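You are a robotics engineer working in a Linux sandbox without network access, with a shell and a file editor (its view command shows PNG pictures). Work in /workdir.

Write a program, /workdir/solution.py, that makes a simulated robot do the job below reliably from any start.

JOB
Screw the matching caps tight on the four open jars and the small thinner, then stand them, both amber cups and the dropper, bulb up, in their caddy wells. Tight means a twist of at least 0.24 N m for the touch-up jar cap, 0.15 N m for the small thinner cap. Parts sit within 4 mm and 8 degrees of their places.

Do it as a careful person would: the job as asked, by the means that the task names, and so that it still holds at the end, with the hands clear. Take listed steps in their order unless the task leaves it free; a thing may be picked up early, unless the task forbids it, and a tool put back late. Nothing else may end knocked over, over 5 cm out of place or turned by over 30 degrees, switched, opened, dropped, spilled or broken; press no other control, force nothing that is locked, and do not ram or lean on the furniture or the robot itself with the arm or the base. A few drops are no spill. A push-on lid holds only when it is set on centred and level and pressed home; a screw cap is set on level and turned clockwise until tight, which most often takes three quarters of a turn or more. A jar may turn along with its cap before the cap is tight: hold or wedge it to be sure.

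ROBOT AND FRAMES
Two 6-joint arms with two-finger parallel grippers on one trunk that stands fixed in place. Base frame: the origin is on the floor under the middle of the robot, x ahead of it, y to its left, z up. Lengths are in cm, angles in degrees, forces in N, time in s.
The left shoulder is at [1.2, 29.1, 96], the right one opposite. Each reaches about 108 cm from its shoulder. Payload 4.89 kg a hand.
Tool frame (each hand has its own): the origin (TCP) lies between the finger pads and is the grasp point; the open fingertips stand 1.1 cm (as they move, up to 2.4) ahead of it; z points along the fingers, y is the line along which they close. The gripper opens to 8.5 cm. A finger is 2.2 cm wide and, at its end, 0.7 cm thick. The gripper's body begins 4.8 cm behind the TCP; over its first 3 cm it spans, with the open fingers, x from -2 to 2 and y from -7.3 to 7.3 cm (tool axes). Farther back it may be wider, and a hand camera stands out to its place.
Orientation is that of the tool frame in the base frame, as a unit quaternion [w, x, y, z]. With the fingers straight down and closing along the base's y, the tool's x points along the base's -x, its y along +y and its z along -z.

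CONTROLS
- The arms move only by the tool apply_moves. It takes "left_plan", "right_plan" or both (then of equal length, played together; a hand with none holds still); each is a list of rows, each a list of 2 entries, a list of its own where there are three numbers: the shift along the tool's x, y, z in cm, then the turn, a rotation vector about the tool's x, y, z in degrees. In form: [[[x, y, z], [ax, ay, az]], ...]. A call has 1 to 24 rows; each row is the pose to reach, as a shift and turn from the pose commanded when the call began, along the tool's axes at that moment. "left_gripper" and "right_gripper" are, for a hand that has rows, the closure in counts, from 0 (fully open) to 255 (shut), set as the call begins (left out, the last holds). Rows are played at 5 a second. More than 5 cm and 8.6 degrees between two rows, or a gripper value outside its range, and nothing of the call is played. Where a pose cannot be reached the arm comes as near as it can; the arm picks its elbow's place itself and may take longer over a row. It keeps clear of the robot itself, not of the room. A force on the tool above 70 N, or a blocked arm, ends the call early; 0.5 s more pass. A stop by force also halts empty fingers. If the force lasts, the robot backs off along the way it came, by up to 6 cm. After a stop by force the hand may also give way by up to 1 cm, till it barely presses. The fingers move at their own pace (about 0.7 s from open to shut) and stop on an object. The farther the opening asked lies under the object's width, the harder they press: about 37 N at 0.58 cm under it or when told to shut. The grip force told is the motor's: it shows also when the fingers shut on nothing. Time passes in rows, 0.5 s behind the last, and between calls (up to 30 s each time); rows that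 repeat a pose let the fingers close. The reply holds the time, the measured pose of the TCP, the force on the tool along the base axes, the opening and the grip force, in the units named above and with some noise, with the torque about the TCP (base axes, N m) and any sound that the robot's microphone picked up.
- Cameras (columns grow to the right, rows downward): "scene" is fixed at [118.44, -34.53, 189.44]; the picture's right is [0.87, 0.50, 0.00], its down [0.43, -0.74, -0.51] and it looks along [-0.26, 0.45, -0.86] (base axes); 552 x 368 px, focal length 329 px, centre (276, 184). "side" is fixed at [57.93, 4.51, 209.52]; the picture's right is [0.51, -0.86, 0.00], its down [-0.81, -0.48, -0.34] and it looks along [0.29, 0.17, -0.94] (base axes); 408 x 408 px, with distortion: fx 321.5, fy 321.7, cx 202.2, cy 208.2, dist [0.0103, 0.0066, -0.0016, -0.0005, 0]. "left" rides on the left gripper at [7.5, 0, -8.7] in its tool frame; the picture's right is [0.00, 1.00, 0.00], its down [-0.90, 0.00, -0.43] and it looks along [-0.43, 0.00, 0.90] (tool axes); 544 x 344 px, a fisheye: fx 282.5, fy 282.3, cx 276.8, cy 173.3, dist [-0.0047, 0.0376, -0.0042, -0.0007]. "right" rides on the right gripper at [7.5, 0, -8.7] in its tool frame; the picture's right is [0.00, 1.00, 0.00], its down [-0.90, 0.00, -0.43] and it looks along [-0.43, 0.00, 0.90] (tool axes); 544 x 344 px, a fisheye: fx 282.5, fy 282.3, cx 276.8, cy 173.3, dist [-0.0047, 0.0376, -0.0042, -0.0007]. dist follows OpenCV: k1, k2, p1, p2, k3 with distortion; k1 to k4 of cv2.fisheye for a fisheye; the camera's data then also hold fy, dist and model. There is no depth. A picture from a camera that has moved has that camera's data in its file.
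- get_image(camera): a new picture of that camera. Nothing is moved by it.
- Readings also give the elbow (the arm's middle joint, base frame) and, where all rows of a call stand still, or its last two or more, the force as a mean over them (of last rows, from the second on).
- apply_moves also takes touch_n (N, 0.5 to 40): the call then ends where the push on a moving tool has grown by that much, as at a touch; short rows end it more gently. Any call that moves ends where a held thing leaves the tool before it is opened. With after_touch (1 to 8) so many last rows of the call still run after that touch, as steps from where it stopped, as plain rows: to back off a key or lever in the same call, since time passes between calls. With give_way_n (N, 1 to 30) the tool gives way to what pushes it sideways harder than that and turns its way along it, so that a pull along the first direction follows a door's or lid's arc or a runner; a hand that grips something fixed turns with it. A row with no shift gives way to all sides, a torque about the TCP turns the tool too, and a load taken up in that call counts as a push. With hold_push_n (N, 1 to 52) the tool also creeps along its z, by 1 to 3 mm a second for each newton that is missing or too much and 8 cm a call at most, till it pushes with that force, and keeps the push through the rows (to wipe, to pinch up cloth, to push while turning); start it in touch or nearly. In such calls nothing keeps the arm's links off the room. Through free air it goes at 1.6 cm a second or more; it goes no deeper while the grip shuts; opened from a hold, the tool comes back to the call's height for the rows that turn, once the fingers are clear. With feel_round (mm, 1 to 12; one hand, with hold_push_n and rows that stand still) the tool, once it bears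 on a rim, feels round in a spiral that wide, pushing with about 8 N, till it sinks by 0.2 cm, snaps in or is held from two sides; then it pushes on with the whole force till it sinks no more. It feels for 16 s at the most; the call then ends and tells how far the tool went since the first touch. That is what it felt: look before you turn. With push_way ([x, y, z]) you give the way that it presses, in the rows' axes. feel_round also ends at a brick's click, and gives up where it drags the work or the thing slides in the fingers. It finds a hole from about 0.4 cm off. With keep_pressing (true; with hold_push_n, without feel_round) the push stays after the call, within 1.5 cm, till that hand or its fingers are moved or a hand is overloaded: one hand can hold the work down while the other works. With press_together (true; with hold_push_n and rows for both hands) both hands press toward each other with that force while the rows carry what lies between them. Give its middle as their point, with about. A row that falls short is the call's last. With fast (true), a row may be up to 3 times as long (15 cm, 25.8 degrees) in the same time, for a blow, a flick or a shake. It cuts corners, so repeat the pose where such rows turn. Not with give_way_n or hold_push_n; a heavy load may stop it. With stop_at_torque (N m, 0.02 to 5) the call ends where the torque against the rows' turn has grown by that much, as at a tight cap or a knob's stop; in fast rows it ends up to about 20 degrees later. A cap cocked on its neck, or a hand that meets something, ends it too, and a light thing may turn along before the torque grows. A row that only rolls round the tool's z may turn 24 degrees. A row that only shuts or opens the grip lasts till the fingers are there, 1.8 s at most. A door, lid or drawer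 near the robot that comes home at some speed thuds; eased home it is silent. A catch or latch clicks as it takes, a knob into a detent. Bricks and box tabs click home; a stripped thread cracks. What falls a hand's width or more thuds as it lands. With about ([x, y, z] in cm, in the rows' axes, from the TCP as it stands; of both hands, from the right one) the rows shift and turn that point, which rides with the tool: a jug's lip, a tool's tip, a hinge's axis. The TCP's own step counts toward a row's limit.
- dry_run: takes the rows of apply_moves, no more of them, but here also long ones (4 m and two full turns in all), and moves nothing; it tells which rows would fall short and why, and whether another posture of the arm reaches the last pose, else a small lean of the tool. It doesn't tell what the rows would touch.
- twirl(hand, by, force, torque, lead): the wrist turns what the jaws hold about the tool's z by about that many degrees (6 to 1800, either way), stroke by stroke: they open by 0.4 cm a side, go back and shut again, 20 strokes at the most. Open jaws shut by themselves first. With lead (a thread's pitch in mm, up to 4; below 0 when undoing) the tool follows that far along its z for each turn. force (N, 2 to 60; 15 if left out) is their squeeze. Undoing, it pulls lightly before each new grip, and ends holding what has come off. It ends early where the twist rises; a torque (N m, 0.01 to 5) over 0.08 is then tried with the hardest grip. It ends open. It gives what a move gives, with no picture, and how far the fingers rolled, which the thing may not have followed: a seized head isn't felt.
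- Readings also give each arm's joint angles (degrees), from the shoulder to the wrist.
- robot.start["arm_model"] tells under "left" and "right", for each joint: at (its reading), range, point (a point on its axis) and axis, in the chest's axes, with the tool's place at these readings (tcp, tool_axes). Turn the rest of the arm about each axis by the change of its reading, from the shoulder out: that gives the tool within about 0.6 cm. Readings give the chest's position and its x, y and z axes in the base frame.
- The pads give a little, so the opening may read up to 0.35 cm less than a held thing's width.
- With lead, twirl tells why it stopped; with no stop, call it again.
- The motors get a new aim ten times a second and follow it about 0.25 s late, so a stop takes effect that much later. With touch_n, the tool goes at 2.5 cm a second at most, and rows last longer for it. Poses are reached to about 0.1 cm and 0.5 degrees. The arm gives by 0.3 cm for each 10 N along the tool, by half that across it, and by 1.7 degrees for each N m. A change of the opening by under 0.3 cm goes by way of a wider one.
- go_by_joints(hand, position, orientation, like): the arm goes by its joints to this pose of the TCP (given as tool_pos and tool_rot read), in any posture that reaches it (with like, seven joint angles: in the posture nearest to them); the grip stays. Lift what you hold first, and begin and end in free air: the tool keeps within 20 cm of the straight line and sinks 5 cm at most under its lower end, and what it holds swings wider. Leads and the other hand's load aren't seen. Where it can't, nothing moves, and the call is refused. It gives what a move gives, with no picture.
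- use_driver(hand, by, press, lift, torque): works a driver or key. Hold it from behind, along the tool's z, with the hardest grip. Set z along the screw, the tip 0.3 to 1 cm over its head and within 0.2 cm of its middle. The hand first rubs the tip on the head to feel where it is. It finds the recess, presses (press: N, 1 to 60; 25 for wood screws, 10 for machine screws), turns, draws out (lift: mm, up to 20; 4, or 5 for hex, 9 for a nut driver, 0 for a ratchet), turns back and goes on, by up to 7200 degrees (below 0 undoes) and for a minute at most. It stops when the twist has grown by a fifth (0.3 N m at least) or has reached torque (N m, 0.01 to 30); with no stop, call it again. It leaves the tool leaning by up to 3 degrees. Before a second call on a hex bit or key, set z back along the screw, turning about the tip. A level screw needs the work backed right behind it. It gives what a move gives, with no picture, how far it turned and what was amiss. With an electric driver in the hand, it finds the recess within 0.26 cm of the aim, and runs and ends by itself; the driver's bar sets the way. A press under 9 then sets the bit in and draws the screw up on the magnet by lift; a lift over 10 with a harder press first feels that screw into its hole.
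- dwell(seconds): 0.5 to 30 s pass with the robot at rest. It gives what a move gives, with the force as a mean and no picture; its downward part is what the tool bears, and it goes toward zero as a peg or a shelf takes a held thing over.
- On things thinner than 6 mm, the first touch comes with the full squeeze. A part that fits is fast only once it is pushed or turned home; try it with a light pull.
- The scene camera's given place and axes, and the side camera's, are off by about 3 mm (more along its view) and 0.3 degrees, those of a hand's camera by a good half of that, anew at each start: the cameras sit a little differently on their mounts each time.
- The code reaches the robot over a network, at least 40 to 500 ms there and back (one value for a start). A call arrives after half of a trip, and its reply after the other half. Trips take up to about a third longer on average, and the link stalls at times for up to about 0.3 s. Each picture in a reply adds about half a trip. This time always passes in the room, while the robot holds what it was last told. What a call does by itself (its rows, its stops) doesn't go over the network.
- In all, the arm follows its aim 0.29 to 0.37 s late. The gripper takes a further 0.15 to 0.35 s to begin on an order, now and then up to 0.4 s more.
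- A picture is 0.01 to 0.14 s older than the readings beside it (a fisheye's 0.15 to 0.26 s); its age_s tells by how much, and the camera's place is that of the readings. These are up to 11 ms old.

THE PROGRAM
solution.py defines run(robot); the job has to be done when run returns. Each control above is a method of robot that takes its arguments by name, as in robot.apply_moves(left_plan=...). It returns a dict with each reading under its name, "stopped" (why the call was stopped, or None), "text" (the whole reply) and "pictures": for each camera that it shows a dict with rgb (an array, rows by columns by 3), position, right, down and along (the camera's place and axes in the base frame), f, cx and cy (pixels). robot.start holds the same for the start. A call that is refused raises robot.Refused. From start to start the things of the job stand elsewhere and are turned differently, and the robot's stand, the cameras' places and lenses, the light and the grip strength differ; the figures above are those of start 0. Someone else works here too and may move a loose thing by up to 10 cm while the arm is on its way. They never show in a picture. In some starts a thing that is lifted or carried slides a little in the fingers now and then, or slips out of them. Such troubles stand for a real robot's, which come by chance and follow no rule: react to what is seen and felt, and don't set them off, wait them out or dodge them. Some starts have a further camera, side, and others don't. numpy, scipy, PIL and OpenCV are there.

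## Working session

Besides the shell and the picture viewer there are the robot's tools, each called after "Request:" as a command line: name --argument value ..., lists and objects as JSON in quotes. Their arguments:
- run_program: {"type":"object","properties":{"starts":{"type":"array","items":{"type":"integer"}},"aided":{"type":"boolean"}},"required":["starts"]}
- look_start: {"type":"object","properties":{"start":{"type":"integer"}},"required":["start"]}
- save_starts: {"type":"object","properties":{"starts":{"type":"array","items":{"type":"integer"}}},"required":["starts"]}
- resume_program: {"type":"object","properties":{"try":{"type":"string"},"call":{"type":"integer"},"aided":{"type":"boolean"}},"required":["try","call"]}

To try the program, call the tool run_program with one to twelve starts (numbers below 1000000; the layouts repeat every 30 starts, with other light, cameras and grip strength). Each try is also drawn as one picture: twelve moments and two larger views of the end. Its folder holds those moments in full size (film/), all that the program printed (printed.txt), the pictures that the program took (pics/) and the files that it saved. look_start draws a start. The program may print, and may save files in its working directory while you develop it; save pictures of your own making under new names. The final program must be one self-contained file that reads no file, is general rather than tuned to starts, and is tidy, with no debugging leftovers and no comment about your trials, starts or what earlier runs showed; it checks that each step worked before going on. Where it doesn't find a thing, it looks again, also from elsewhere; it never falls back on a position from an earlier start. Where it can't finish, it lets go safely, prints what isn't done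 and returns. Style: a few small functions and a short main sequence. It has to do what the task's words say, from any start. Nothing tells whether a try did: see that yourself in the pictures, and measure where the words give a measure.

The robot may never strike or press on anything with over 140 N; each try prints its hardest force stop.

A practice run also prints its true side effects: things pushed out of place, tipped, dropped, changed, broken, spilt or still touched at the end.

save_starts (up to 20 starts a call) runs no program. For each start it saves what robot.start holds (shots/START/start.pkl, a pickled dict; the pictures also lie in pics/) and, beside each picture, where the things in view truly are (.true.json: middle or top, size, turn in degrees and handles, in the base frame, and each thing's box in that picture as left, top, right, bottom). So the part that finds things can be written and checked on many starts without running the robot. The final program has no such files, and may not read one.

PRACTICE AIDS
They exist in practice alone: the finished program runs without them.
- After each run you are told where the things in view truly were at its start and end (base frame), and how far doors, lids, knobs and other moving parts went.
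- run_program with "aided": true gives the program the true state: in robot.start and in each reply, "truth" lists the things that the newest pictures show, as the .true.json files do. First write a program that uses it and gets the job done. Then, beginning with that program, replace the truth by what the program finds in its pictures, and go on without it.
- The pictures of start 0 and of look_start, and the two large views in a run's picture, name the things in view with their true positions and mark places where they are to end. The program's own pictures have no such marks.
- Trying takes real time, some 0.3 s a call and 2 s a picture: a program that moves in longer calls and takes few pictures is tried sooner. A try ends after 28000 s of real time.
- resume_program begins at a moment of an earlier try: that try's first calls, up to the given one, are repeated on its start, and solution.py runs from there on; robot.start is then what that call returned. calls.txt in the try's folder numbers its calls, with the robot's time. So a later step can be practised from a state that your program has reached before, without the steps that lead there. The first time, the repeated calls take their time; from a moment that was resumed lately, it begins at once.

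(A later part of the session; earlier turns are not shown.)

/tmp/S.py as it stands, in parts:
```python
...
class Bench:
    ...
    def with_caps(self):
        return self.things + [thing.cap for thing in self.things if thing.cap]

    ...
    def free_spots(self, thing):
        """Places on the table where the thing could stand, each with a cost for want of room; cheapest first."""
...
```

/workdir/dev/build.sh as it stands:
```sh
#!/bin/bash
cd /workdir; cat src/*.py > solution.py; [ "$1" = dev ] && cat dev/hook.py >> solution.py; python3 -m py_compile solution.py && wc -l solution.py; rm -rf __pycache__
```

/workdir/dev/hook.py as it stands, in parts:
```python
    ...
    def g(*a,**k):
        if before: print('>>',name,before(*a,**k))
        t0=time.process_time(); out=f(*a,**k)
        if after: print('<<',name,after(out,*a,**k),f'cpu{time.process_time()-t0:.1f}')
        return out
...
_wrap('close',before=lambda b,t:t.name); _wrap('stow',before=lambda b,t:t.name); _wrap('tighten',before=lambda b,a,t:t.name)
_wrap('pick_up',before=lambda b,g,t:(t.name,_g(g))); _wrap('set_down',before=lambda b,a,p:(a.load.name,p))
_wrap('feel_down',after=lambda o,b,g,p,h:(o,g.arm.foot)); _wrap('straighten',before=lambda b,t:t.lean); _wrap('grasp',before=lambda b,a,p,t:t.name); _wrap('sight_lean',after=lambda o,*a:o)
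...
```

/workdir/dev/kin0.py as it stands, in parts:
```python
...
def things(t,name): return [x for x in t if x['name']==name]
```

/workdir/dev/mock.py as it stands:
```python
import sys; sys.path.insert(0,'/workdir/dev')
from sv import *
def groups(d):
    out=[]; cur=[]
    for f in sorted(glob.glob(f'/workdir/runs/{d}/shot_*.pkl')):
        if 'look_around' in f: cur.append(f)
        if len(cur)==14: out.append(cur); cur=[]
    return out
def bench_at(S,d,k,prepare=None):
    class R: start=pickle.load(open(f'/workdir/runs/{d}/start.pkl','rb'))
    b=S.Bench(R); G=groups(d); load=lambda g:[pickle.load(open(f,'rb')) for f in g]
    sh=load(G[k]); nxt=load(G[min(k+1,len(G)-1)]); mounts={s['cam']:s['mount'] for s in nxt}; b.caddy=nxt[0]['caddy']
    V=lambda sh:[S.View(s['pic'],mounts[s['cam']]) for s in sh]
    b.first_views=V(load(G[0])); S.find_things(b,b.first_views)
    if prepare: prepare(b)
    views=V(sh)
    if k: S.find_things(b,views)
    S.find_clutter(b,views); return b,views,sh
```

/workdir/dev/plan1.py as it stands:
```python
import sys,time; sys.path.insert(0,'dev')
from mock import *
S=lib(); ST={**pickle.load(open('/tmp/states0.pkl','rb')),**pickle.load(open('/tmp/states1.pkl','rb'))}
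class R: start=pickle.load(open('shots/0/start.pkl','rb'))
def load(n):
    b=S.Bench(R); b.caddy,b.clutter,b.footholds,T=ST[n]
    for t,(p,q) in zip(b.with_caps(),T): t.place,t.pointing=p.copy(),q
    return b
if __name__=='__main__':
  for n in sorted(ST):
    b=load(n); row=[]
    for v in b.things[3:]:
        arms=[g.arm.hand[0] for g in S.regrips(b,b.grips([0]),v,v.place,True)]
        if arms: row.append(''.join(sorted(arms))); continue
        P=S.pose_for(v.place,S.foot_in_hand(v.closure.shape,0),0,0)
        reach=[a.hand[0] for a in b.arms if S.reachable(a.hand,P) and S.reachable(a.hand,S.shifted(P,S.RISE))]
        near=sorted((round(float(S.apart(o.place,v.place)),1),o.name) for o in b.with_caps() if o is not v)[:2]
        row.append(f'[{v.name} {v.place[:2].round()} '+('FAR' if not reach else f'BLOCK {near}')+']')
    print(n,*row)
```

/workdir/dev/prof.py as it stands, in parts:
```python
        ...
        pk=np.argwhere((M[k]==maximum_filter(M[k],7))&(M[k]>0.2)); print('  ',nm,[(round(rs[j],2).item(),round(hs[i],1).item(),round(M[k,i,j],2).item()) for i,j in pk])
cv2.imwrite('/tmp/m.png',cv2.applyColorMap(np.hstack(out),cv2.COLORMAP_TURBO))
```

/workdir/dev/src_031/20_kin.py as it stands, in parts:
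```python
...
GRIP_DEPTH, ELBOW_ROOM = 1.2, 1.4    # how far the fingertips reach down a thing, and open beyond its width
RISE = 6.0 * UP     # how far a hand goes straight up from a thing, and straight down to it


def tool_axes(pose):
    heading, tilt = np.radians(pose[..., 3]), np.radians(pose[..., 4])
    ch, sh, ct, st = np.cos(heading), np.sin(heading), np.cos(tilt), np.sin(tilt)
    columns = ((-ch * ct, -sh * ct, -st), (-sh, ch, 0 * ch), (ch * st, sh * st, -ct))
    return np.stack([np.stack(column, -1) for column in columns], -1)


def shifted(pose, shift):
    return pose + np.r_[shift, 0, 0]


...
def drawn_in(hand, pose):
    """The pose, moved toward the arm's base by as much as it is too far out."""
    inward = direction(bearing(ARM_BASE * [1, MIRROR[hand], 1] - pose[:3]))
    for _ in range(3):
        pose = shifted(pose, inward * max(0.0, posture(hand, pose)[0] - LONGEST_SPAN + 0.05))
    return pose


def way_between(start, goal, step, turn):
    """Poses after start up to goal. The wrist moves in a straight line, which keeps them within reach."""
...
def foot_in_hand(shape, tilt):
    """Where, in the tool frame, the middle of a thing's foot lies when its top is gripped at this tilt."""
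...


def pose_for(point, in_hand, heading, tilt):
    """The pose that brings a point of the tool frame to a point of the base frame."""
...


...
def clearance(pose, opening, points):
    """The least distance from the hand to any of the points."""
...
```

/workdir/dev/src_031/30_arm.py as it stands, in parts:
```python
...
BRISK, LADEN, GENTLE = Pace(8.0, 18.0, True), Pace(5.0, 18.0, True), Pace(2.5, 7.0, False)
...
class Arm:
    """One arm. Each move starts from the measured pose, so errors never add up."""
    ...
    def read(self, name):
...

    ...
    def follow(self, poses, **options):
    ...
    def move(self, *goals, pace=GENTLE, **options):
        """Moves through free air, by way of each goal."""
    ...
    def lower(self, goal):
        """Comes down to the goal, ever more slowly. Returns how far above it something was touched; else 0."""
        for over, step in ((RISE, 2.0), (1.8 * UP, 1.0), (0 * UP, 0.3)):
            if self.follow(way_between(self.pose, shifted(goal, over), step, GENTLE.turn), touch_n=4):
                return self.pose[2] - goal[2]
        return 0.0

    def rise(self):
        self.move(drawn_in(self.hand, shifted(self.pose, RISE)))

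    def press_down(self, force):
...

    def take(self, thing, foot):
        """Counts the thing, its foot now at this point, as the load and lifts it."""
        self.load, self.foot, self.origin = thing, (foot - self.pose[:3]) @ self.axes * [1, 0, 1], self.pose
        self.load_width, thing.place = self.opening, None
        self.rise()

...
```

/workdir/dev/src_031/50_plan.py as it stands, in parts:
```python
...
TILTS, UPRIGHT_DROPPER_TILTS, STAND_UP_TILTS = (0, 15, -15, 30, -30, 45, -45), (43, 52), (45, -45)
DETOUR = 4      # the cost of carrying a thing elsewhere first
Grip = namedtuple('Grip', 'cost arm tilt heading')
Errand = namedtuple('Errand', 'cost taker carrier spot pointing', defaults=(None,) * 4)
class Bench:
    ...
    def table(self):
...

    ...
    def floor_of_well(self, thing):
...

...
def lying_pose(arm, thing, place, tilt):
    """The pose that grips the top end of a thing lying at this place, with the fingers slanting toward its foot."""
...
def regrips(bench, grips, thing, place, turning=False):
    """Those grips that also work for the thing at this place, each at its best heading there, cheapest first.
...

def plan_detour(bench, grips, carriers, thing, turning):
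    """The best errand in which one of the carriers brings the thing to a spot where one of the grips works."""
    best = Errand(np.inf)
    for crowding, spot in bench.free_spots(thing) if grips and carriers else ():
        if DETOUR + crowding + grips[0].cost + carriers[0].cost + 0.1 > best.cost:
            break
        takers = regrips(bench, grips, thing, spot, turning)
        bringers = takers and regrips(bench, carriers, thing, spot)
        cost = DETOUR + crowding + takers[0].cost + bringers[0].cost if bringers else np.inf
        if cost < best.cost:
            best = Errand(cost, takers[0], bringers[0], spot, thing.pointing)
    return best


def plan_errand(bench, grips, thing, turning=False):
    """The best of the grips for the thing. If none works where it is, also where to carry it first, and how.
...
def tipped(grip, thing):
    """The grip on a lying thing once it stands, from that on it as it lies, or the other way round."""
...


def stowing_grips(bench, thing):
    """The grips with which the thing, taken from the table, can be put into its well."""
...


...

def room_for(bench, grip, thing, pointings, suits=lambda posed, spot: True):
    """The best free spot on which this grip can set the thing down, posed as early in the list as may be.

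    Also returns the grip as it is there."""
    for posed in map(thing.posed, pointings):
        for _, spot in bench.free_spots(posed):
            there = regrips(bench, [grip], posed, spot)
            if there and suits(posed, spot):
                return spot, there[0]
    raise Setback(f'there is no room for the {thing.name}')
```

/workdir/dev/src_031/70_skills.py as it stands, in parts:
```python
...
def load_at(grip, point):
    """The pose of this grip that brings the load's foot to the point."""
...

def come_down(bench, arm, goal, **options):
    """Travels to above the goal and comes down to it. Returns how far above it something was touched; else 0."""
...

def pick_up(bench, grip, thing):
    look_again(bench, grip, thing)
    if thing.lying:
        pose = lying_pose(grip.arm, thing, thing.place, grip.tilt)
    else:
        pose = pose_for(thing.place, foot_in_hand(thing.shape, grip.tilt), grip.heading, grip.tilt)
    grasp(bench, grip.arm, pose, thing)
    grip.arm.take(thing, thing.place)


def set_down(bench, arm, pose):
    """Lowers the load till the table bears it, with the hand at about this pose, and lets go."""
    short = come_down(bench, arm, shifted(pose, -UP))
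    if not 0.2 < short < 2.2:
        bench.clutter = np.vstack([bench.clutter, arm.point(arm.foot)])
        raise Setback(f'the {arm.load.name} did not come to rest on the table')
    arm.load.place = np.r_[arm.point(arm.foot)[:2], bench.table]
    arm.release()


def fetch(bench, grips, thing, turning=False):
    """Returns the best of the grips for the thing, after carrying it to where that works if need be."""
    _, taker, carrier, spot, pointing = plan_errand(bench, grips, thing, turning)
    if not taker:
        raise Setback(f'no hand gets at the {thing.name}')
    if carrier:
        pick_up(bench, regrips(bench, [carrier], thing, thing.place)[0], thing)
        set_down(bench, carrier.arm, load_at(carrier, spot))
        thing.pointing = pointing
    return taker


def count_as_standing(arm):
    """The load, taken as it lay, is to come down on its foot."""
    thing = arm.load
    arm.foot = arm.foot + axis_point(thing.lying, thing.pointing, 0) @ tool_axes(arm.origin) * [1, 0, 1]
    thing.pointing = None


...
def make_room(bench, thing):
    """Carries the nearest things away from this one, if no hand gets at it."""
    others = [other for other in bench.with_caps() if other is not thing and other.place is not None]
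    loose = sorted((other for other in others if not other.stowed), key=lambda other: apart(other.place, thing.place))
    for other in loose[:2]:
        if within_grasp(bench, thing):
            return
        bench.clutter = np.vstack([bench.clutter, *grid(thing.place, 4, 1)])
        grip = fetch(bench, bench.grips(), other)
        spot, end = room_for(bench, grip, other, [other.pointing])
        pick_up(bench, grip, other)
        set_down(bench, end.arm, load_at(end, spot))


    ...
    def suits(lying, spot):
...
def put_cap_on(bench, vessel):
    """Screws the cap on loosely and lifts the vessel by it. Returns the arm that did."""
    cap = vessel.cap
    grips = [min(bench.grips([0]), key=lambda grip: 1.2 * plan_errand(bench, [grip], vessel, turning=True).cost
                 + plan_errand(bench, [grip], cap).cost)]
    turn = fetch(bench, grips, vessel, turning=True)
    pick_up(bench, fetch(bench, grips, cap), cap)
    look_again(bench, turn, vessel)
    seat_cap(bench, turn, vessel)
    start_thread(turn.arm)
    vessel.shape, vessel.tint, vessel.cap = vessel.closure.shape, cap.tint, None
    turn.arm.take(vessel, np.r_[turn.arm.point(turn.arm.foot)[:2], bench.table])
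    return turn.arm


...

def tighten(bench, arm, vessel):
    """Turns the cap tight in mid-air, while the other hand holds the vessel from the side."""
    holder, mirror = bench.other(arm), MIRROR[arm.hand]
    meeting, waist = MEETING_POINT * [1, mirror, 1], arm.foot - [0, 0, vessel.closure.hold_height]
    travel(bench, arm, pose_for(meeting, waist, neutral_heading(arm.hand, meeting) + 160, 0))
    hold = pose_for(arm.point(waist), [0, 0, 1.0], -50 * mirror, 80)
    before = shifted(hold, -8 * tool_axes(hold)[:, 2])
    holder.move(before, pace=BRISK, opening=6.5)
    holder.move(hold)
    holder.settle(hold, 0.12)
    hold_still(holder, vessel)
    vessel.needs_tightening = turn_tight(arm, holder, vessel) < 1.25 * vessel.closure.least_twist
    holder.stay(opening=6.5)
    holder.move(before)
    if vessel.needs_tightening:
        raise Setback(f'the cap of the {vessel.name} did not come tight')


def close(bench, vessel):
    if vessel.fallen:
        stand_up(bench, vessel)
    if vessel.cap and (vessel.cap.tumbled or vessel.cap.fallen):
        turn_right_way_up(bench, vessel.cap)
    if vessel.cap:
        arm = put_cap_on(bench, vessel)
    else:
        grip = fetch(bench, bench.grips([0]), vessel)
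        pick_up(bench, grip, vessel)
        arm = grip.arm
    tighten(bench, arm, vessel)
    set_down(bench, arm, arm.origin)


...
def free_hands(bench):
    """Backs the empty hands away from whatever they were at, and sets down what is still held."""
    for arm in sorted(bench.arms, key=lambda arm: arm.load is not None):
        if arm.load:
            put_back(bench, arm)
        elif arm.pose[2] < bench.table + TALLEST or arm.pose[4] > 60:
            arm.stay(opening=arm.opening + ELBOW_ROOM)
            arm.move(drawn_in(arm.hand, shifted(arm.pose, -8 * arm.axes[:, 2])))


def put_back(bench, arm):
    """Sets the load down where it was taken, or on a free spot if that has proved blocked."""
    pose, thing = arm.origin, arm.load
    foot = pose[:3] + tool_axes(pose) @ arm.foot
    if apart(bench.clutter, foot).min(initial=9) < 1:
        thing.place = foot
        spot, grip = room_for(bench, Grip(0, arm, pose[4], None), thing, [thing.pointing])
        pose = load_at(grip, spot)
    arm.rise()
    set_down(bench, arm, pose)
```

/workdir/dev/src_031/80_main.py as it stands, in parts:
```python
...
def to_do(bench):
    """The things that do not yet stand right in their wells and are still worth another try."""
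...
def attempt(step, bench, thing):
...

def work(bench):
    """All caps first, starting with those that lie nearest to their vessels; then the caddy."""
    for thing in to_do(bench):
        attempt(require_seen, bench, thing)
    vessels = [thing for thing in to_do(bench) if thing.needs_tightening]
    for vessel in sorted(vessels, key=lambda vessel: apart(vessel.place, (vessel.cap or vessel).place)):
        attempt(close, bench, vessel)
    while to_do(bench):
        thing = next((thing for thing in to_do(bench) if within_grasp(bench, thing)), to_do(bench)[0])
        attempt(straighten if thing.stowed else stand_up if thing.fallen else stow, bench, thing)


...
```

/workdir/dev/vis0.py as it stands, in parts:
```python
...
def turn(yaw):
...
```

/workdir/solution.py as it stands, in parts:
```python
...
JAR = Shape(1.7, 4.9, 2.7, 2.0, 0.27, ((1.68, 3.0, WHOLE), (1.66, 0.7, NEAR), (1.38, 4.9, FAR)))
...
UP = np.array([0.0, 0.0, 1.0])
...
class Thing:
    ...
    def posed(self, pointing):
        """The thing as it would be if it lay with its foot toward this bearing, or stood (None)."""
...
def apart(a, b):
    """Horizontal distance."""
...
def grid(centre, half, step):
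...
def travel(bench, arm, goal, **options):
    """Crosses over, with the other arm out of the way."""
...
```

```bash
cd /workdir && python3 - <<'E'
def edit(p,*pairs):
    s=open(p).read()
    for old,new in pairs:
        assert s.count(old)==1,(p,old); s=s.replace(old,new)
    open(p,'w').write(s)
edit('src/20_kin.py',
('''RISE = 6.0 * UP     # how far a hand goes straight up from a thing, and straight down to it
''','''RISE = 6.0 * UP     # how far a hand goes straight up from a thing, and straight down to it
SKIM = 1.6 * UP     # how high an open vessel is carried: if dropped, it is clear of the fingers and lands on its foot
'''))
edit('src/30_arm.py',
('''            if self.follow(way_between(self.pose, shifted(goal, over), step, GENTLE.turn), touch_n=4):
                return self.pose[2] - goal[2]
''','''            way = way_between(self.pose, shifted(goal, over), step, GENTLE.turn)
            if way[-1, 2] < self.pose[2] + 2 and self.follow(way, touch_n=4):
                return self.pose[2] - goal[2]
'''),
('''    def rise(self):
        self.move(drawn_in(self.hand, shifted(self.pose, RISE)))
''','''    def rise(self, lift=RISE):
        self.move(drawn_in(self.hand, shifted(self.pose, lift)))
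'''),
('def take(self, thing, foot):','def take(self, thing, foot, lift=RISE):'),
('''thing.place = self.opening, None
        self.rise()''','''thing.place = self.opening, None
        self.rise(lift)'''))
edit('src/50_plan.py',
('''DETOUR = 4      # the cost of carrying a thing elsewhere first
''','''DETOUR, SPILL_RISK = 4, 4   # the cost of carrying a thing elsewhere first, and of lifting an open vessel high for it
'''),
('''def plan_detour(''','''def can_skim(bench, carrier, thing, spot):
    """Whether the carrier can move the standing thing straight to the spot, just above the table."""
    foot, obstacles = foot_in_hand(thing.shape, carrier.tilt), bench.obstacles(thing.name)
    start = regrips(bench, [carrier], thing, thing.place)[0]
    poses = way_between(pose_for(thing.place + SKIM, foot, start.heading, start.tilt),
                        pose_for(spot + SKIM, foot, carrier.heading, carrier.tilt), 1.0, GENTLE.turn)
    feet = poses[:, None, :3] + tool_axes(poses)[:, None] @ foot
    return (apart(feet, np.vstack([obstacles, bench.clutter])).min() > thing.shape.radius + 0.4
            and all(clearance(pose, thing.shape.top_width, obstacles) > 0.3 for pose in poses))


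def plan_detour('''),
('''        if cost < best.cost:
            best = Errand(''','''        if cost < best.cost and thing.cap and not can_skim(bench, bringers[0], thing, spot):
            cost += SPILL_RISK
        if cost < best.cost:
            best = Errand('''),
('''def room_for(bench, grip, thing, pointings, suits=lambda posed, spot: True):
    """The best free spot on which''','''def in_situ(bench, vessel):
    """The grips that can turn the vessel's cap on where it stands."""
    return [grip for grip in bench.grips([0]) if regrips(bench, [grip], vessel, vessel.place, turning=True)]


def capping_grip(bench, vessel):
    """The grip for both the cap and turning it on; if it can be helped, the open vessel is not moved."""
    def cost(grip):
        return 1.2 * plan_errand(bench, [grip], vessel, turning=True).cost + plan_errand(bench, [grip], vessel.cap).cost

    return min([grip for grip in in_situ(bench, vessel) if cost(grip) < np.inf] or bench.grips([0]), key=cost)


def anywhere(thing, spot):
    return True


def room_for(bench, grip, thing, pointings, suits=anywhere):
    """The best free spot on which'''))
edit('src/70_skills.py',
('def pick_up(bench, grip, thing):','def pick_up(bench, grip, thing, lift=RISE):'),
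('    grip.arm.take(thing, thing.place)\n','    grip.arm.take(thing, thing.place, lift)\n'),
('''def set_down(bench, arm, pose):
    """Lowers the load till the table bears it, with the hand at about this pose, and lets go."""
    short = come_down(bench, arm, shifted(pose, -UP))
    if not 0.2 < short < 2.2:
''','''def land(bench, arm, pose):
    """Lowers the load till the table bears it, with the hand at about this pose, and lets go."""
    if not 0.2 < arm.lower(shifted(pose, -UP)) < 2.2:
'''),
('''def fetch(bench, grips''','''def set_down(bench, arm, pose):
    travel(bench, arm, shifted(pose, RISE - UP))
    land(bench, arm, pose)


def put_back(bench, arm, suits=anywhere):
    """Sets the load down where it was taken, or on a free spot if that has proved blocked or does not suit."""
    pose, thing = arm.origin, arm.load
    thing.place = np.r_[(pose[:3] + tool_axes(pose) @ arm.foot)[:2], bench.table]
    if apart(bench.clutter, thing.place).min(initial=9) < 1 or not suits(thing, thing.place):
        spot, grip = room_for(bench, Grip(0, arm, pose[4], None), thing, [thing.pointing], suits)
        pose = load_at(grip, spot)
    set_down(bench, arm, pose)


def carry(bench, carrier, thing, spot):
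    """Brings the thing to the spot; an open vessel slowly and low, if the way is clear."""
    start = regrips(bench, [carrier], thing, thing.place)[0]
    if thing.cap and can_skim(bench, carrier, thing, spot):
        pick_up(bench, start, thing, SKIM)
        carrier.arm.move(load_at(carrier, spot + SKIM), touch_n=4)
        land(bench, carrier.arm, load_at(carrier, spot))
    else:
        pick_up(bench, start, thing)
        set_down(bench, carrier.arm, load_at(carrier, spot))


def fetch(bench, grips'''),
('''        pick_up(bench, regrips(bench, [carrier], thing, thing.place)[0], thing)
        set_down(bench, carrier.arm, load_at(carrier, spot))
        thing.pointing''','''        carry(bench, carrier, thing, spot)
        thing.pointing'''),
('''        bench.clutter = np.vstack([bench.clutter, *grid(thing.place, 4, 1)])
        grip = fetch(bench, bench.grips(), other)
        spot, end = room_for(bench, grip, other, [other.pointing])
        pick_up(bench, grip, other)
        set_down(bench, end.arm, load_at(end, spot))
''','''        grip = fetch(bench, bench.grips(), other)
        spot, grip = room_for(bench, grip, other, [other.pointing], lambda _, spot: apart(spot, thing.place) > 9)
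        carry(bench, grip, other, spot)
'''),
('''    cap = vessel.cap
    grips = [min(bench.grips([0]), key=lambda grip: 1.2 * plan_errand(bench, [grip], vessel, turning=True).cost
                 + plan_errand(bench, [grip], cap).cost)]
''','''    cap, grips = vessel.cap, [capping_grip(bench, vessel)]
'''),
('''def close(bench, vessel):
''','''def close(bench, vessel):
    """Screws the cap tight and sets the vessel down where it leaves room for capping the others."""
    def out_of_the_way(_, spot):
        return all(apart(spot, other.place) > vessel.shape.height + 1
                   for other in bench.things if other.cap and other.place is not None)

'''),
('''    tighten(bench, arm, vessel)
    set_down(bench, arm, arm.origin)
''','''    tighten(bench, arm, vessel)
    put_back(bench, arm, out_of_the_way)
'''),
('''        if arm.load:
            put_back(bench, arm)
''','''        if arm.load:
            arm.rise()
            put_back(bench, arm)
'''))
s=open('src/70_skills.py').read(); i=s.rindex('def put_back(bench, arm):'); j=s.find('# -----',i)
s=s[:i]+(s[j:] if j>0 else ''); open('src/70_skills.py','w').write(s); print(repr(s[-200:]))
edit('src/80_main.py',
('''def work(bench):
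    """All caps first, starting with those that lie nearest to their vessels; then the caddy."""
''','''def place_in_line(bench, vessel):
    """First the jars that can be capped where they stand, then the thinner, which may be in the way of the rest."""
    ready = vessel.shape is JAR and in_situ(bench, vessel)
    return not ready, -vessel.shape.height, apart(vessel.place, (vessel.cap or vessel).place)


def work(bench):
    """All caps first, then the caddy."""
'''),
('''    vessels = [thing for thing in to_do(bench) if thing.needs_tightening]
    for vessel in sorted(vessels, key=lambda vessel: apart(vessel.place, (vessel.cap or vessel).place)):
        attempt(close, bench, vessel)
''','''    while vessels := [thing for thing in to_do(bench) if thing.needs_tightening]:
        attempt(close, bench, min(vessels, key=lambda vessel: place_in_line(bench, vessel)))
'''))
E
head -3 src/80_main.py; dev/build.sh; awk 'length>120{print FILENAME": "FNR}' solution.py; python3 /tmp/static.py | grep -v 'unused local'; grep -n -B4 'the job$' solution.py | tail -6
cat > dev/plan2.py <<'E'
import sys,time; sys.path.insert(0,'dev')
from plan1 import *
LOG=[]
def pick_up(b,g,t,lift=S.RISE):
    arm=g.arm; pose=S.lying_pose(arm,t,t.place,g.tilt) if t.lying else S.pose_for(t.place,S.foot_in_hand(t.shape,g.tilt),g.heading,g.tilt)
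    if t.cap: LOG.append(('LOW ' if lift is S.SKIM else 'HIGH!! ')+t.name+f' {arm.hand[0]}{g.tilt}')
    take(arm,t,pose); 
def take(arm,t,pose):
    arm.load,arm.origin,arm.foot=t,pose,(t.place-pose[:3])@S.tool_axes(pose); t.was=t.place; t.place=None
def land(b,arm,pose):
    t=arm.load; t.place=np.r_[(pose[:3]+S.tool_axes(pose)@arm.foot)[:2],b.table]; arm.load=None; d=S.apart(t.place,t.was)
    if d>0.5: LOG.append(f'{t.name}>{d:.0f}' if 'cap' not in t.name else 'c')
def put_cap_on(b,v):
    cap,grips=v.cap,[S.capping_grip(b,v)]; turn=S.fetch(b,grips,v,turning=True); pick_up(b,S.fetch(b,grips,cap),cap)
    v.shape,v.tint,v.cap=v.closure.shape,cap.tint,None
    take(turn.arm,v,S.pose_for(v.place,S.foot_in_hand(v.shape,0),turn.heading-300,0)); return turn.arm
def tighten(b,a,v): v.needs_tightening=False
def stow(b,t):
    start=S.fetch(b,S.stowing_grips(b,t),t); S.regrips(b,[S.tipped(start,t)],t.posed(None),b.floor_of_well(t))[0]
    t.place,t.stowed,t.pointing=b.floor_of_well(t),True,None
S.pick_up,S.land,S.set_down,S.put_cap_on,S.tighten,S.stow=pick_up,land,land,put_cap_on,tighten,stow; S.Arm.move=lambda *a,**k:None
for n in [int(a) for a in sys.argv[1:]]:
    b=load(n); LOG.clear(); t0=time.process_time()
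    try: S.work(b)
    except S.Setback as s: LOG.append(f'SETBACK {s}')
    print(n,', '.join(LOG),f'| {time.process_time()-t0:.0f}s',flush=True)
E
export OMP_NUM_THREADS=1 OPENBLAS_NUM_THREADS=1; time (timeout 400 python3 dev/plan2.py $(seq 0 2 28) >/tmp/a.txt 2>&1 & timeout 400 python3 dev/plan2.py $(seq 1 2 29) >/tmp/b.txt 2>&1; wait); sort -n /tmp/a.txt /tmp/b.txt
```

```text
'elif arm.pose[2] < bench.table + TALLEST or arm.pose[4] > 60:\n            arm.stay(opening=arm.opening + ELBOW_ROOM)\n            arm.move(drawn_in(arm.hand, shifted(arm.pose, -8 * arm.axes[:, 2])))\n\n\n'
# ---------------------------------------------------------------- the job

MOST_SETBACKS, MOST_ROUNDS = 5, 20
1540 solution.py
unused run
--
1469-            arm.stay(opening=arm.opening + ELBOW_ROOM)
1470-            arm.move(drawn_in(arm.hand, shifted(arm.pose, -8 * arm.axes[:, 2])))
1471-
1472-
1473:# ---------------------------------------------------------------- the job
0 c, c, thinner>8, c | 4s
1 LOW thinner l15, thinner>4, thinner>35, LOW black jar l30, black jar>12, LOW red jar l15, red jar>9 | 6s
2  | 3s
3 c, c, thinner>4, c, c | 4s
4 c, c, c, c, thinner>5 | 5s
5 c, c, c | 6s
6 c, c, c | 4s
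7 c, c, c, c | 4s
8 c, c, c, c | 5s
9 c | 4s
10 c, c, c, thinner>34 | 5s
11 c, c | 5s
12 c, thinner>20 | 3s
13 c, c, c, LOW thinner l15, thinner>2, c, thinner>35, c, dropper>26 | 6s
14 c, c, c, thinner>15 | 5s
15  | 2s
16 thinner>31 | 4s
17 c, c, c | 7s
18 c, c, c | 5s
19 c, c, thinner>20, dropper>20 | 3s
20 c, thinner>14, LOW black jar l0, black jar>2, c | 10s
21 c, c, c | 4s
22 c, c, LOW thinner l15, thinner>3 | 9s
23 c, c | 4s
24 c, c, HIGH!! thinner r15, thinner>20 | 31s
25 c, thinner>5, c | 5s
26 thinner>5, LOW blue jar l15, blue jar>6 | 14s
27 c, c, c, thinner>4 | 4s
28  | 4s
29 c, c, c | 5s
real	1m51.795s
user	2m59.384s
sys	0m0.763s
```

```bash
cd /workdir && cat > dev/plan3.py <<'E'
import sys; sys.path.insert(0,'dev')
from plan1 import *
b=load(24); v=b.things[-1]
for t in b.things[3:7]: t.shape,t.cap=S.CAPPED_JAR,None
im=np.full((700,1000,3),255,np.uint8); px=lambda p:(int(500-(p[1]-b.caddy[1])*10),int(700-(p[0]-50)*10))
for p in b.clutter: cv2.circle(im,px(p),2,(120,120,120),-1)
for p in b.obstacles(): cv2.circle(im,px(p),1,(200,0,0),-1)
for t in b.with_caps(): cv2.putText(im,t.name,px(t.place),0,.4,(0,0,0))
for c,s in b.free_spots(v):
    ok=S.regrips(b,b.grips([0]),v,s,True); cv2.circle(im,px(s),3,(0,160,0) if ok else (0,0,255),-1)
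cv2.imwrite('/tmp/m.png',im); print(b.caddy,[(g.arm.hand,g.tilt,round(g.heading)) for g in S.regrips(b,b.grips(),v,v.place)])
E
python3 dev/plan3.py
```

```text
[80.25  2.77 76.51  1.69] [('right', 15, 16), ('right', -15, -119), ('left', 30, -20), ('left', -30, 100), ('right', 30, 16), ('right', -30, -89), ('left', 45, -20), ('left', -45, 100), ('right', 45, 16), ('right', -45, -89)]
```

View /tmp/m.png

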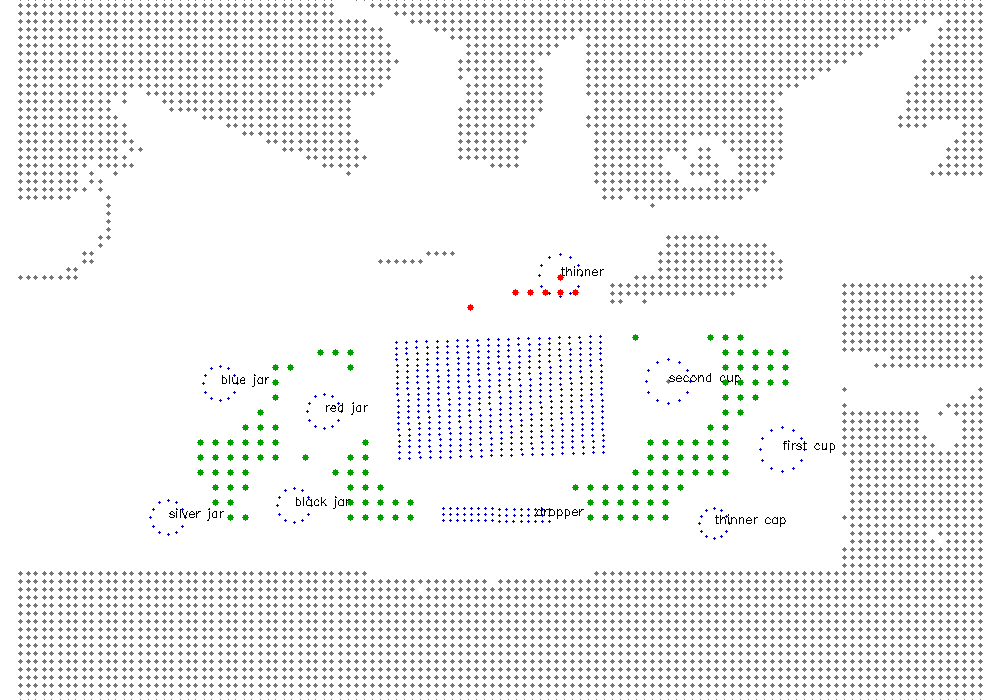

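```bash
cd /workdir && sed -i "s/_wrap('pick_up',before=lambda b,g,t:(t.name,_g(g)))/_wrap('pick_up',before=lambda b,g,t,*a:(t.name,_g(g),a)); _wrap('land',before=lambda b,a,p:(a.load.name,p))/" dev/hook.py && dev/build.sh dev
```

```text
1613 solution.py
```

Request:
run_program --starts '[1,20]' --aided true

```text
start 1: the program ran to its end; ended at 888 s after 488 calls; force stops 0; side effects: none; picture: runs/032_start1/film.png
truly, at the start (base frame, cm): paint caddy middle [74.9, 0.3, 75.2], turned -136.0 degrees; touch-up jar middle [101.6, 17.0, 76.4], turned -161.0 degrees; touch-up jar middle [83.3, 17.1, 76.4], turned 120.0 degrees; touch-up jar middle [96.6, 11.0, 76.4], turned 165.0 degrees; touch-up jar middle [88.9, 21.0, 76.4], turned 125.0 degrees; small thinner bottle middle [91.4, 6.2, 78.8], turned -53.0 degrees; amber measuring cup middle [67.6, -15.3, 75.9], turned -96.0 degrees; amber measuring cup middle [62.6, -22.1, 75.9], turned -135.0 degrees; paint dropper middle [68.4, 6.9, 74.5], turned -50.0 degrees; touch-up jar cap middle [77.3, -12.0, 74.8], turned 73.0 degrees; touch-up jar cap middle [53.7, -19.0, 74.8], turned -42.0 degrees; touch-up jar cap middle [59.1, -4.8, 74.8], turned -125.0 degrees; touch-up jar cap middle [64.1, -9.1, 74.8], turned 80.0 degrees; small thinner cap middle [59.1, -13.1, 74.8], turned 26.0 degrees; kitchen scale tare button middle [74.8, -33.8, 75.9], slid to -0.0 (shut 0.0, open 0.2); left model wing middle [71.6, -24.9, 74.7], turned -135.0 degrees
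truly, at the end (base frame, cm): paint caddy middle [74.9, 0.3, 75.2], turned -136.0 degrees; touch-up jar middle [78.5, 7.0, 77.0], turned 25.0 degrees; touch-up jar middle [74.9, 3.7, 77.0], turned 176.0 degrees; touch-up jar middle [71.5, 0.4, 77.0], turned -132.0 degrees; touch-up jar middle [67.9, -3.1, 77.0], turned -128.0 degrees; small thinner bottle middle [81.8, 3.0, 79.4], turned -125.0 degrees; amber measuring cup middle [77.8, -1.0, 76.5], turned -54.0 degrees; amber measuring cup middle [73.9, -4.8, 76.5], turned -122.0 degrees; paint dropper middle [70.9, -7.6, 79.9], turned -5.0 degrees; touch-up jar cap middle [78.5, 7.0, 78.9], turned -4.0 degrees; touch-up jar cap middle [74.9, 3.7, 79.0], turned 131.0 degrees; touch-up jar cap middle [71.5, 0.4, 78.9], turned -43.0 degrees; touch-up jar cap middle [67.9, -3.1, 79.0], turned 1.0 degrees; small thinner cap middle [81.8, 3.0, 83.7], turned 45.0 degrees; kitchen scale tare button middle [74.8, -33.8, 75.9], slid to -0.0 (shut 0.0, open 0.2); left model wing middle [71.6, -24.9, 74.7], turned -135.0 degrees
truly, parts that move: kitchen scale tare button slides from 0 (shut) to 2 (open) mm: -0 at the start, -0 to -0 on the way, -0 at the end
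clock 887.9 surveys 2 dabs 17 twists ['0.40', '0.37', '0.25', '0.41', '0.49']

start 20: the program ran to its end; ended at 947 s after 509 calls; force stops 0; side effects: none; picture: runs/032_start20/film.png
truly, at the start (base frame, cm): paint caddy middle [85.9, 10.0, 75.2], turned -104.0 degrees; touch-up jar middle [81.7, 36.4, 76.4], turned 83.0 degrees; touch-up jar middle [75.7, 36.0, 76.4], turned -68.0 degrees; touch-up jar middle [72.8, 30.0, 76.4], turned -176.0 degrees; touch-up jar middle [94.5, 32.4, 76.4], turned -27.0 degrees; small thinner bottle middle [92.7, 25.7, 78.8], turned 22.0 degrees; amber measuring cup middle [89.7, -6.1, 75.9], turned -92.0 degrees; amber measuring cup middle [86.0, -20.5, 75.9], turned -146.0 degrees; paint dropper middle [73.5, 8.2, 74.5], turned -5.0 degrees; touch-up jar cap middle [81.5, -8.7, 74.8], turned 49.0 degrees; touch-up jar cap middle [78.8, -16.6, 74.8], turned 18.0 degrees; touch-up jar cap middle [89.8, -13.7, 74.8], turned -177.0 degrees; touch-up jar cap middle [72.9, -19.9, 74.8], turned 73.0 degrees; small thinner cap middle [72.0, -7.2, 74.8], turned -144.0 degrees
truly, at the end (base frame, cm): paint caddy middle [85.9, 9.9, 75.2], turned -104.0 degrees; touch-up jar middle [85.3, 17.4, 77.0], turned 143.0 degrees; touch-up jar middle [84.3, 12.9, 77.0], turned -2.0 degrees; touch-up jar middle [83.0, 8.2, 77.0], turned -26.0 degrees; touch-up jar middle [81.8, 3.4, 77.0], turned 95.0 degrees; small thinner bottle middle [90.3, 16.0, 79.4], turned -64.0 degrees; amber measuring cup middle [88.9, 10.4, 76.5], turned 30.0 degrees; amber measuring cup middle [87.7, 5.0, 76.5], turned -131.0 degrees; paint dropper middle [86.7, 1.1, 79.9], turned 4.0 degrees; touch-up jar cap middle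 [85.3, 17.4, 78.9], turned -157.0 degrees; touch-up jar cap middle [84.3, 12.9, 79.0], turned -159.0 degrees; touch-up jar cap middle [83.0, 8.2, 78.9], turned 144.0 degrees; touch-up jar cap middle [81.8, 3.4, 79.0], turned -71.0 degrees; small thinner cap middle [90.3, 16.0, 83.7], turned -123.0 degrees
truly, parts that move: kitchen scale tare button slides from 0 (shut) to 2 (open) mm: -0 at the start, -0 to -0 on the way, -0 at the end
clock 946.6 surveys 2 dabs 20 twists ['0.5', '0.24', '0.41', '0.48', '0.39']
```

```bash
cd /workdir; uptime; for s in 1 20; do grep -A16 -E "pick_up.*1\.6" runs/032_start$s/log.txt | grep -vE 'SHOT|confirm' | cut -c1-250 | head -48; grep -E "^>> (close|set_down)" runs/032_start$s/log.txt | cut -c1-100 | head -24; done; dev/build.sh; cp solution.py dev/solution_033.py; md5sum solution.py; grep -nE 'open\(|pickle|truth' solution.py
```

```text
 15:37:45 up 21:23,  0 users,  load average: 0.13, 0.05, 0.05
>> pick_up ('thinner', 'left tilt 15 head -14 cost 0.5', (array([0. , 0. , 1.6]),))
t230.6 l fast=True n12 p[ 91.12   6.24  94.32 -14.52  10.16] F[-0.3, -0.5, 0.3] M[-0.02, 0.01, -0.01] w4.74 g0.0    [(thi bottle [91.4 6.2 78.8] -53.0 0)]
>> grasp thinner
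t232.2 l fast=True open=3.7 n3 p[ 91.22   6.3   91.07 -14.49  14.95] F[-0.2, -0.4, 0.2] M[0.0, -0.02, -0.03] w3.73 g0.0    [(thi bottle [91.4 6.2 78.8] -53.0 0)]
t233.2 l touch_n=4 n1 p[ 91.12   6.28  91.1  -14.49  14.95] F[-0.7, 0.5, -0.6] M[0.03, -0.01, 0.01] w3.73 g0.1    [(thi bottle [91.4 6.2 78.8] -53.0 0)]
t235.7 l touch_n=4 n5 p[ 91.     6.26  86.87 -13.96  14.88] F[0.1, 0.7, 1.1] M[0.02, 0.0, 0.01] w3.73 g0.1    [(thi bottle [91.4 6.2 78.8] -53.0 0)]
t237.6 l touch_n=4 n6 p[ 91.08   6.38  85.17 -14.49  14.95] F[0.6, -0.1, 0.7] M[0.01, 0.03, 0.01] w3.73 g0.0    [(thi bottle [91.4 6.2 78.8] -53.0 0)]
t239.1 l  open=0.0 n1 p[ 91.08   6.36  85.17 -14.49  14.95] F[-0.4, 0.5, -0.3] M[0.02, 0.0, -0.03] w2.27 g19.6    [(thi bottle [91.4 6.3 78.8] -53.0 0)]
t240.1 l  n1 p[ 91.03   6.27  86.82 -14.49  14.95] F[0.6, 0.1, -1.6] M[-0.02, -0.03, 0.01] w2.27 g19.8 rel[1.4 0.  6.3]   [(thi bottle [91.3 6.2 80.4] -53.0 0)]
t242.6 l touch_n=4 n2 p[ 88.03   9.39  86.52 -12.99  15.17] F[-0.4, 0.0, -0.2] M[0.02, 0.04, 0.0] w2.27 g19.5 rel[1.3 0.  6.2]   [(thi bottle [88.4 9.3 80.2] -51.0 0)]
>> land ('thinner', array([ 87.93,   9.3 ,  85.17, -13.02,  15.  ]))
t243.6 l touch_n=4 n1 p[ 87.8    9.24  85.95 -12.99  15.17] F[-0.7, -0.3, 0.0] M[0.0, -0.01, 0.0] w2.27 g19.9 rel[1.4 0.  6.2]   [(thi bottle [88.1 9.2 79.6] -51.0 0)]
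t245.4 l touch_n=4 n6 p[ 88.07   9.29  85.17 -13.04  15.11] F[0.0, 0.0, 0.8] M[-0.02, -0.03, 0.02] w2.27 g20.1 rel[ 1.3 -0.1  6.2] stopped in row 6 (left hand): the force on the tool changed by as much as was asked; the commanded pose now lies on the
t247.4 l  open=2.6 n4 p[ 87.97   9.28  85.16 -13.04  15.11] F[0.0, -0.4, 1.0] M[-0.02, -0.01, 0.0] w2.6 g0.2    [(thi bottle [88.3 9.2 78.8] -51.0 0)]
t248.7 l  open=3.7 n1 p[ 87.97   9.28  85.16 -13.04  15.11] F[0.4, -0.4, 0.2] M[0.03, 0.02, 0.04] w3.59 g0.1    [(thi bottle [88.3 9.2 78.8] -51.0 0)]
--
>> pick_up ('black jar', 'left tilt 30 head -7 cost 1.0', (array([0. , 0. , 1.6]),))
t335.4 l fast=True n9 p[98.98 17.26 90.82 -7.11 19.85] F[-0.1, 0.0, 0.3] M[0.03, 0.0, 0.01] w4.47 g0.1    [(jar [101.6 17.0 76.4] -161.0 0)]
>> grasp black jar
t337.6 l fast=True open=4.1 n3 p[100.93  17.02  88.63  -7.01  30.19] F[-0.6, -0.2, 0.2] M[-0.01, -0.02, 0.02] w4.12 g0.1    [(jar [101.6 17.0 76.4] -161.0 0)]
t339.2 l touch_n=4 n2 p[101.    17.02  86.41  -7.01  30.19] F[-0.1, -0.1, 0.1] M[0.08, -0.01, -0.05] w4.12 g0.1    [(jar [101.6 17.0 76.4] -161.0 0)]
t341.7 l touch_n=4 n5 p[101.05  17.18  82.4   -6.65  30.19] F[-0.1, 0.1, 0.0] M[0.01, 0.02, 0.03] w4.12 g0.0    [(jar [101.6 17.0 76.4] -161.0 0)]
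t343.8 l touch_n=4 n7 p[100.92  17.08  80.36  -6.54  29.61] F[-0.1, 0.1, -0.7] M[-0.02, 0.0, 0.02] w4.12 g0.0    [(jar [101.6 17.0 76.4] -161.0 0)]
t345.4 l  open=0.0 n1 p[100.92  17.08  80.37  -6.54  29.72] F[0.2, 0.3, -0.4] M[0.02, 0.01, -0.01] w2.64 g20.2    [(jar [101.6 17.0 76.4] -161.0 0)]
t346.3 l  n1 p[101.06  17.19  81.97  -6.54  29.61] F[1.0, 0.9, -0.5] M[-0.01, -0.05, 0.02] w2.64 g19.9 rel[ 1.4 -0.   3.8]   [(jar [101.7 17.1 78.0] -161.0 0)]
t352.1 l touch_n=4 n6 p[88.98 13.79 81.78 -9.99 29.88] F[-0.8, -0.6, -0.7] M[0.01, -0.04, 0.02] w2.64 g20.1 rel[1.4 0.  3.8]   [(jar [89.7 13.7 77.8] -164.0 1)]
>> land ('black jar', array([89.07, 13.84, 80.37, -9.94, 30.  ]))
t353.1 l touch_n=4 n1 p[89.07 13.77 81.26 -9.99 30.03] F[-0.3, -0.8, 0.1] M[-0.01, 0.01, 0.0] w2.64 g19.5 rel[ 1.3 -0.   3.8]   [(jar [89.8 13.6 77.3] -164.0 0)]
t355.0 l touch_n=4 n7 p[ 89.12  13.88  80.39 -10.02  30.15] F[1.0, -0.3, 1.4] M[0.0, -0.05, 0.02] w2.64 g19.7 rel[ 1.4 -0.   3.8] stopped in row 6 (left hand): the force on the tool changed by as much as was asked; the commanded pose now lies on the 
t356.9 l  open=3.0 n4 p[ 89.12  13.87  80.39 -10.02  30.15] F[0.0, -0.5, -0.4] M[0.05, 0.01, 0.01] w2.94 g0.0    [(jar [89.8 13.7 76.4] -164.0 0)]
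t358.3 l  open=4.0 n1 p[ 89.12  13.88  80.4  -10.02  30.15] F[0.4, 0.9, 0.1] M[-0.02, -0.01, -0.01] w4.07 g0.1    [(jar [89.8 13.7 76.4] -164.0 0)]
--
>> pick_up ('red jar', 'left tilt 15 head -11 cost 0.5', (array([0. , 0. , 1.6]),))
t444.2 l fast=True n12 p[ 95.16  11.23  91.33 -10.57  15.03] F[-0.1, 0.1, -0.4] M[0.03, 0.0, 0.01] w4.73 g0.1    [(jar [89.9 13.9 76.4] -14.0 0) (jar [96.6 11.0 76.4] 165.0 0) (jar cap [89.9 13.9 78.3] -43.0 0)]
>> grasp red jar
t446.4 l fast=True open=4.1 n3 p[ 96.21  11.01  88.36 -11.09  14.65] F[-0.4, 0.4, 0.0] M[-0.02, 0.01, 0.03] w4.08 g0.0    [(jar [96.6 11.0 76.4] 165.0 0)]
t447.9 l touch_n=4 n1 p[ 96.27  11.03  86.35 -10.62  15.1 ] F[0.9, 0.1, 0.0] M[0.0, 0.01, 0.02] w4.08 g0.1    [(jar [96.6 11.0 76.4] 165.0 0)]
t450.3 l touch_n=4 n5 p[ 96.31  11.15  82.12 -11.14  15.15] F[0.0, -0.2, 0.1] M[0.03, 0.01, 0.05] w4.08 g0.0    [(jar [96.6 11.0 76.4] 165.0 0)]
t452.3 l touch_n=4 n6 p[ 96.31  10.99  80.4  -10.62  14.98] F[0.2, 0.1, 0.4] M[0.01, 0.0, -0.01] w4.08 g0.1    [(jar [96.6 11.0 76.4] 165.0 0)]
t453.6 l  open=0.0 n1 p[ 96.32  11.01  80.33 -10.61  14.63] F[0.2, -0.8, 1.1] M[-0.01, 0.05, 0.0] w2.61 g19.7    [(jar [96.6 11.0 76.5] 165.0 0)]
t454.6 l  n1 p[ 96.35  11.    81.98 -10.56  14.67] F[0.1, 0.4, -0.5] M[0.02, -0.03, 0.01] w2.61 g19.8 rel[ 0.7 -0.   3.8]   [(jar [96.6 10.9 78.1] 165.0 0)]
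t459.0 l touch_n=4 n7 p[ 88.11   8.07  81.95 -59.34  15.01] F[0.3, 0.2, -0.5] M[0.01, 0.02, 0.02] w2.61 g20.0 rel[0.7 0.  3.9]   [(jar [88.3 7.8 78.0] 117.0 0)]
>> land ('red jar', array([ 88.14,   8.02,  80.33, -58.97,  15.  ]))
t460.1 l touch_n=4 n1 p[ 88.08   8.09  81.05 -58.75  14.78] F[-0.1, -0.5, 0.0] M[0.01, -0.01, -0.01] w2.61 g19.8 rel[ 0.7 -0.   3.8]   [(jar [88.2 7.8 77.2] 117.0 0)]
t461.8 l touch_n=4 n6 p[ 88.1    8.    80.32 -58.66  15.06] F[-0.1, 0.8, 0.3] M[-0.01, -0.05, 0.0] w2.61 g19.7 rel[ 0.7 -0.   3.9] stopped in row 5 (left hand): the force on the tool changed by as much as was asked; the commanded pose now lies on the
t464.0 l  open=3.0 n4 p[ 88.12   8.11  80.32 -58.68  15.01] F[0.2, 0.5, -0.2] M[0.0, 0.0, -0.01] w2.91 g0.0    [(jar [88.3 7.8 76.4] 118.0 0)]
t465.1 l  open=4.0 n1 p[ 88.12   8.1   80.32 -58.68  15.01] F[-0.5, -0.3, 0.1] M[-0.02, 0.0, -0.01] w3.98 g0.0    [(jar [88.3 7.8 76.4] 118.0 0)]
>> close blue jar
>> set_down ('blue jar', array([  88.85,   20.92,   80.5 , -150.2 ,    0.09]))
>> close silver jar
>> set_down ('silver jar', array([  83.34,   17.09,   80.44, -143.28,   -0.18]))
>> close thinner
>> set_down ('thinner', array([ 59.82, -11.78,  85.27, -34.84,   0.2 ]))
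>> close black jar
>> set_down ('black jar', array([  89.93,   13.81,   80.49, -144.62,   -0.4 ]))
>> close red jar
>> set_down ('red jar', array([  88.32,    7.78,   80.51, -148.9 ,    0.31]))
>> pick_up ('black jar', 'left tilt 0 head 6 cost 0.0', (array([0. , 0. , 1.6]),))
t358.0 l fast=True n13 p[83.62 36.73 91.31  5.96  0.22] F[0.4, -0.3, 0.3] M[0.03, -0.01, 0.02] w4.77 g0.1    [(jar [81.7 36.4 76.4] 83.0 0)]
>> grasp black jar
t359.7 l fast=True open=4.1 n3 p[81.75 36.35 88.7   5.96 -0.34] F[-0.2, 0.4, -0.2] M[0.04, 0.02, 0.03] w4.03 g0.1    [(jar [81.7 36.4 76.4] 83.0 0)]
t361.4 l touch_n=4 n2 p[81.73 36.45 86.34  5.96  0.22] F[0.5, 0.2, 0.8] M[0.01, 0.0, 0.01] w4.03 g0.0    [(jar [81.7 36.4 76.4] 83.0 0)]
t363.8 l touch_n=4 n5 p[81.6  36.26 82.06  5.96  0.02] F[0.2, 0.9, -0.3] M[0.03, 0.0, -0.01] w4.03 g0.1    [(jar [81.7 36.4 76.4] 83.0 0) (jar [75.7 36.0 76.4] -68.0 0)]
t365.8 l touch_n=4 n6 p[81.69 36.27 80.43  5.96 -0.25] F[-0.5, 0.2, 0.5] M[-0.01, 0.0, -0.01] w4.03 g0.0    [(jar [81.7 36.4 76.4] 83.0 0) (jar [75.7 36.0 76.4] -68.0 0)]
t367.1 l  open=0.0 n1 p[81.69 36.27 80.44  5.96 -0.25] F[-0.6, 0.0, 0.4] M[0.04, -0.02, 0.01] w2.61 g29.1    [(jar [81.7 36.3 76.4] 82.0 0) (jar [75.7 36.0 76.4] -68.0 0)]
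t368.1 l  n1 p[81.63 36.23 82.09  5.96 -0.22] F[0.2, 0.3, -0.1] M[-0.03, 0.03, -0.01] w2.61 g28.9 rel[ 0. -0.  4.]   [(jar [81.6 36.2 78.1] 82.0 1) (jar [75.7 36.0 76.4] -68.0 0)]
t369.4 l touch_n=4 n1 p[82.98 35.42 82.06  5.04 -0.23] F[0.2, 0.0, -0.5] M[0.0, -0.02, 0.05] w2.61 g29.3 rel[-0.  -0.   4.1]   [(jar [83.0 35.4 78.0] 81.0 0)]
>> land ('black jar', array([82.88, 35.47, 80.44,  5.15,  0.  ]))
t370.5 l touch_n=4 n1 p[82.88 35.39 81.23  5.16  0.34] F[0.5, -0.2, -1.2] M[0.01, 0.02, -0.01] w2.61 g29.1 rel[0. 0. 4.]   [(jar [82.9 35.4 77.2] 81.0 1)]
t372.2 l touch_n=4 n6 p[82.81 35.6  80.46  5.04  0.34] F[0.6, -0.9, 0.6] M[-0.03, -0.01, -0.01] w2.61 g28.6 rel[0.  0.  4.1] stopped in row 5 (left hand): the force on the tool changed by as much as was asked; the commanded pose now lies on the row's
t374.1 l  open=3.0 n4 p[82.82 35.6  80.46  5.04 -0.12] F[0.9, -0.3, 0.1] M[-0.01, 0.01, 0.06] w2.9 g0.1    [(jar [82.8 35.6 76.4] 80.0 0)]
t375.5 l  open=4.0 n1 p[82.82 35.6  80.46  5.04 -0.12] F[0.3, 0.4, -0.1] M[0.01, -0.03, 0.01] w4.0 g0.1    [(jar [82.8 35.6 76.4] 80.0 0)]
>> close red jar
>> set_down ('red cap', array([76.8 , -3.62, 77.21, 48.93,  0.  ]))
>> set_down ('red jar', array([  72.94,   30.09,   80.68, -133.33,   -0.06]))
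>> close thinner
>> set_down ('thinner', array([78.38, 24.97, 85.36, -2.86, -0.07]))
>> close blue jar
>> set_down ('blue jar', array([  94.74,   32.41,   80.78, -142.3 ,   -0.15]))
>> close black jar
>> set_down ('black jar', array([  82.87,   35.64,   80.93, -144.36,    0.07]))
>> close silver jar
>> set_down ('silver cap', array([ 76.85, -14.03,  77.16,  11.41,   0.  ]))
>> set_down ('silver jar', array([  75.85,   35.94,   80.61, -128.56,    0.  ]))
1540 solution.py
880fd5abcbcb0d32fb3d95613bd9594f  solution.py
```

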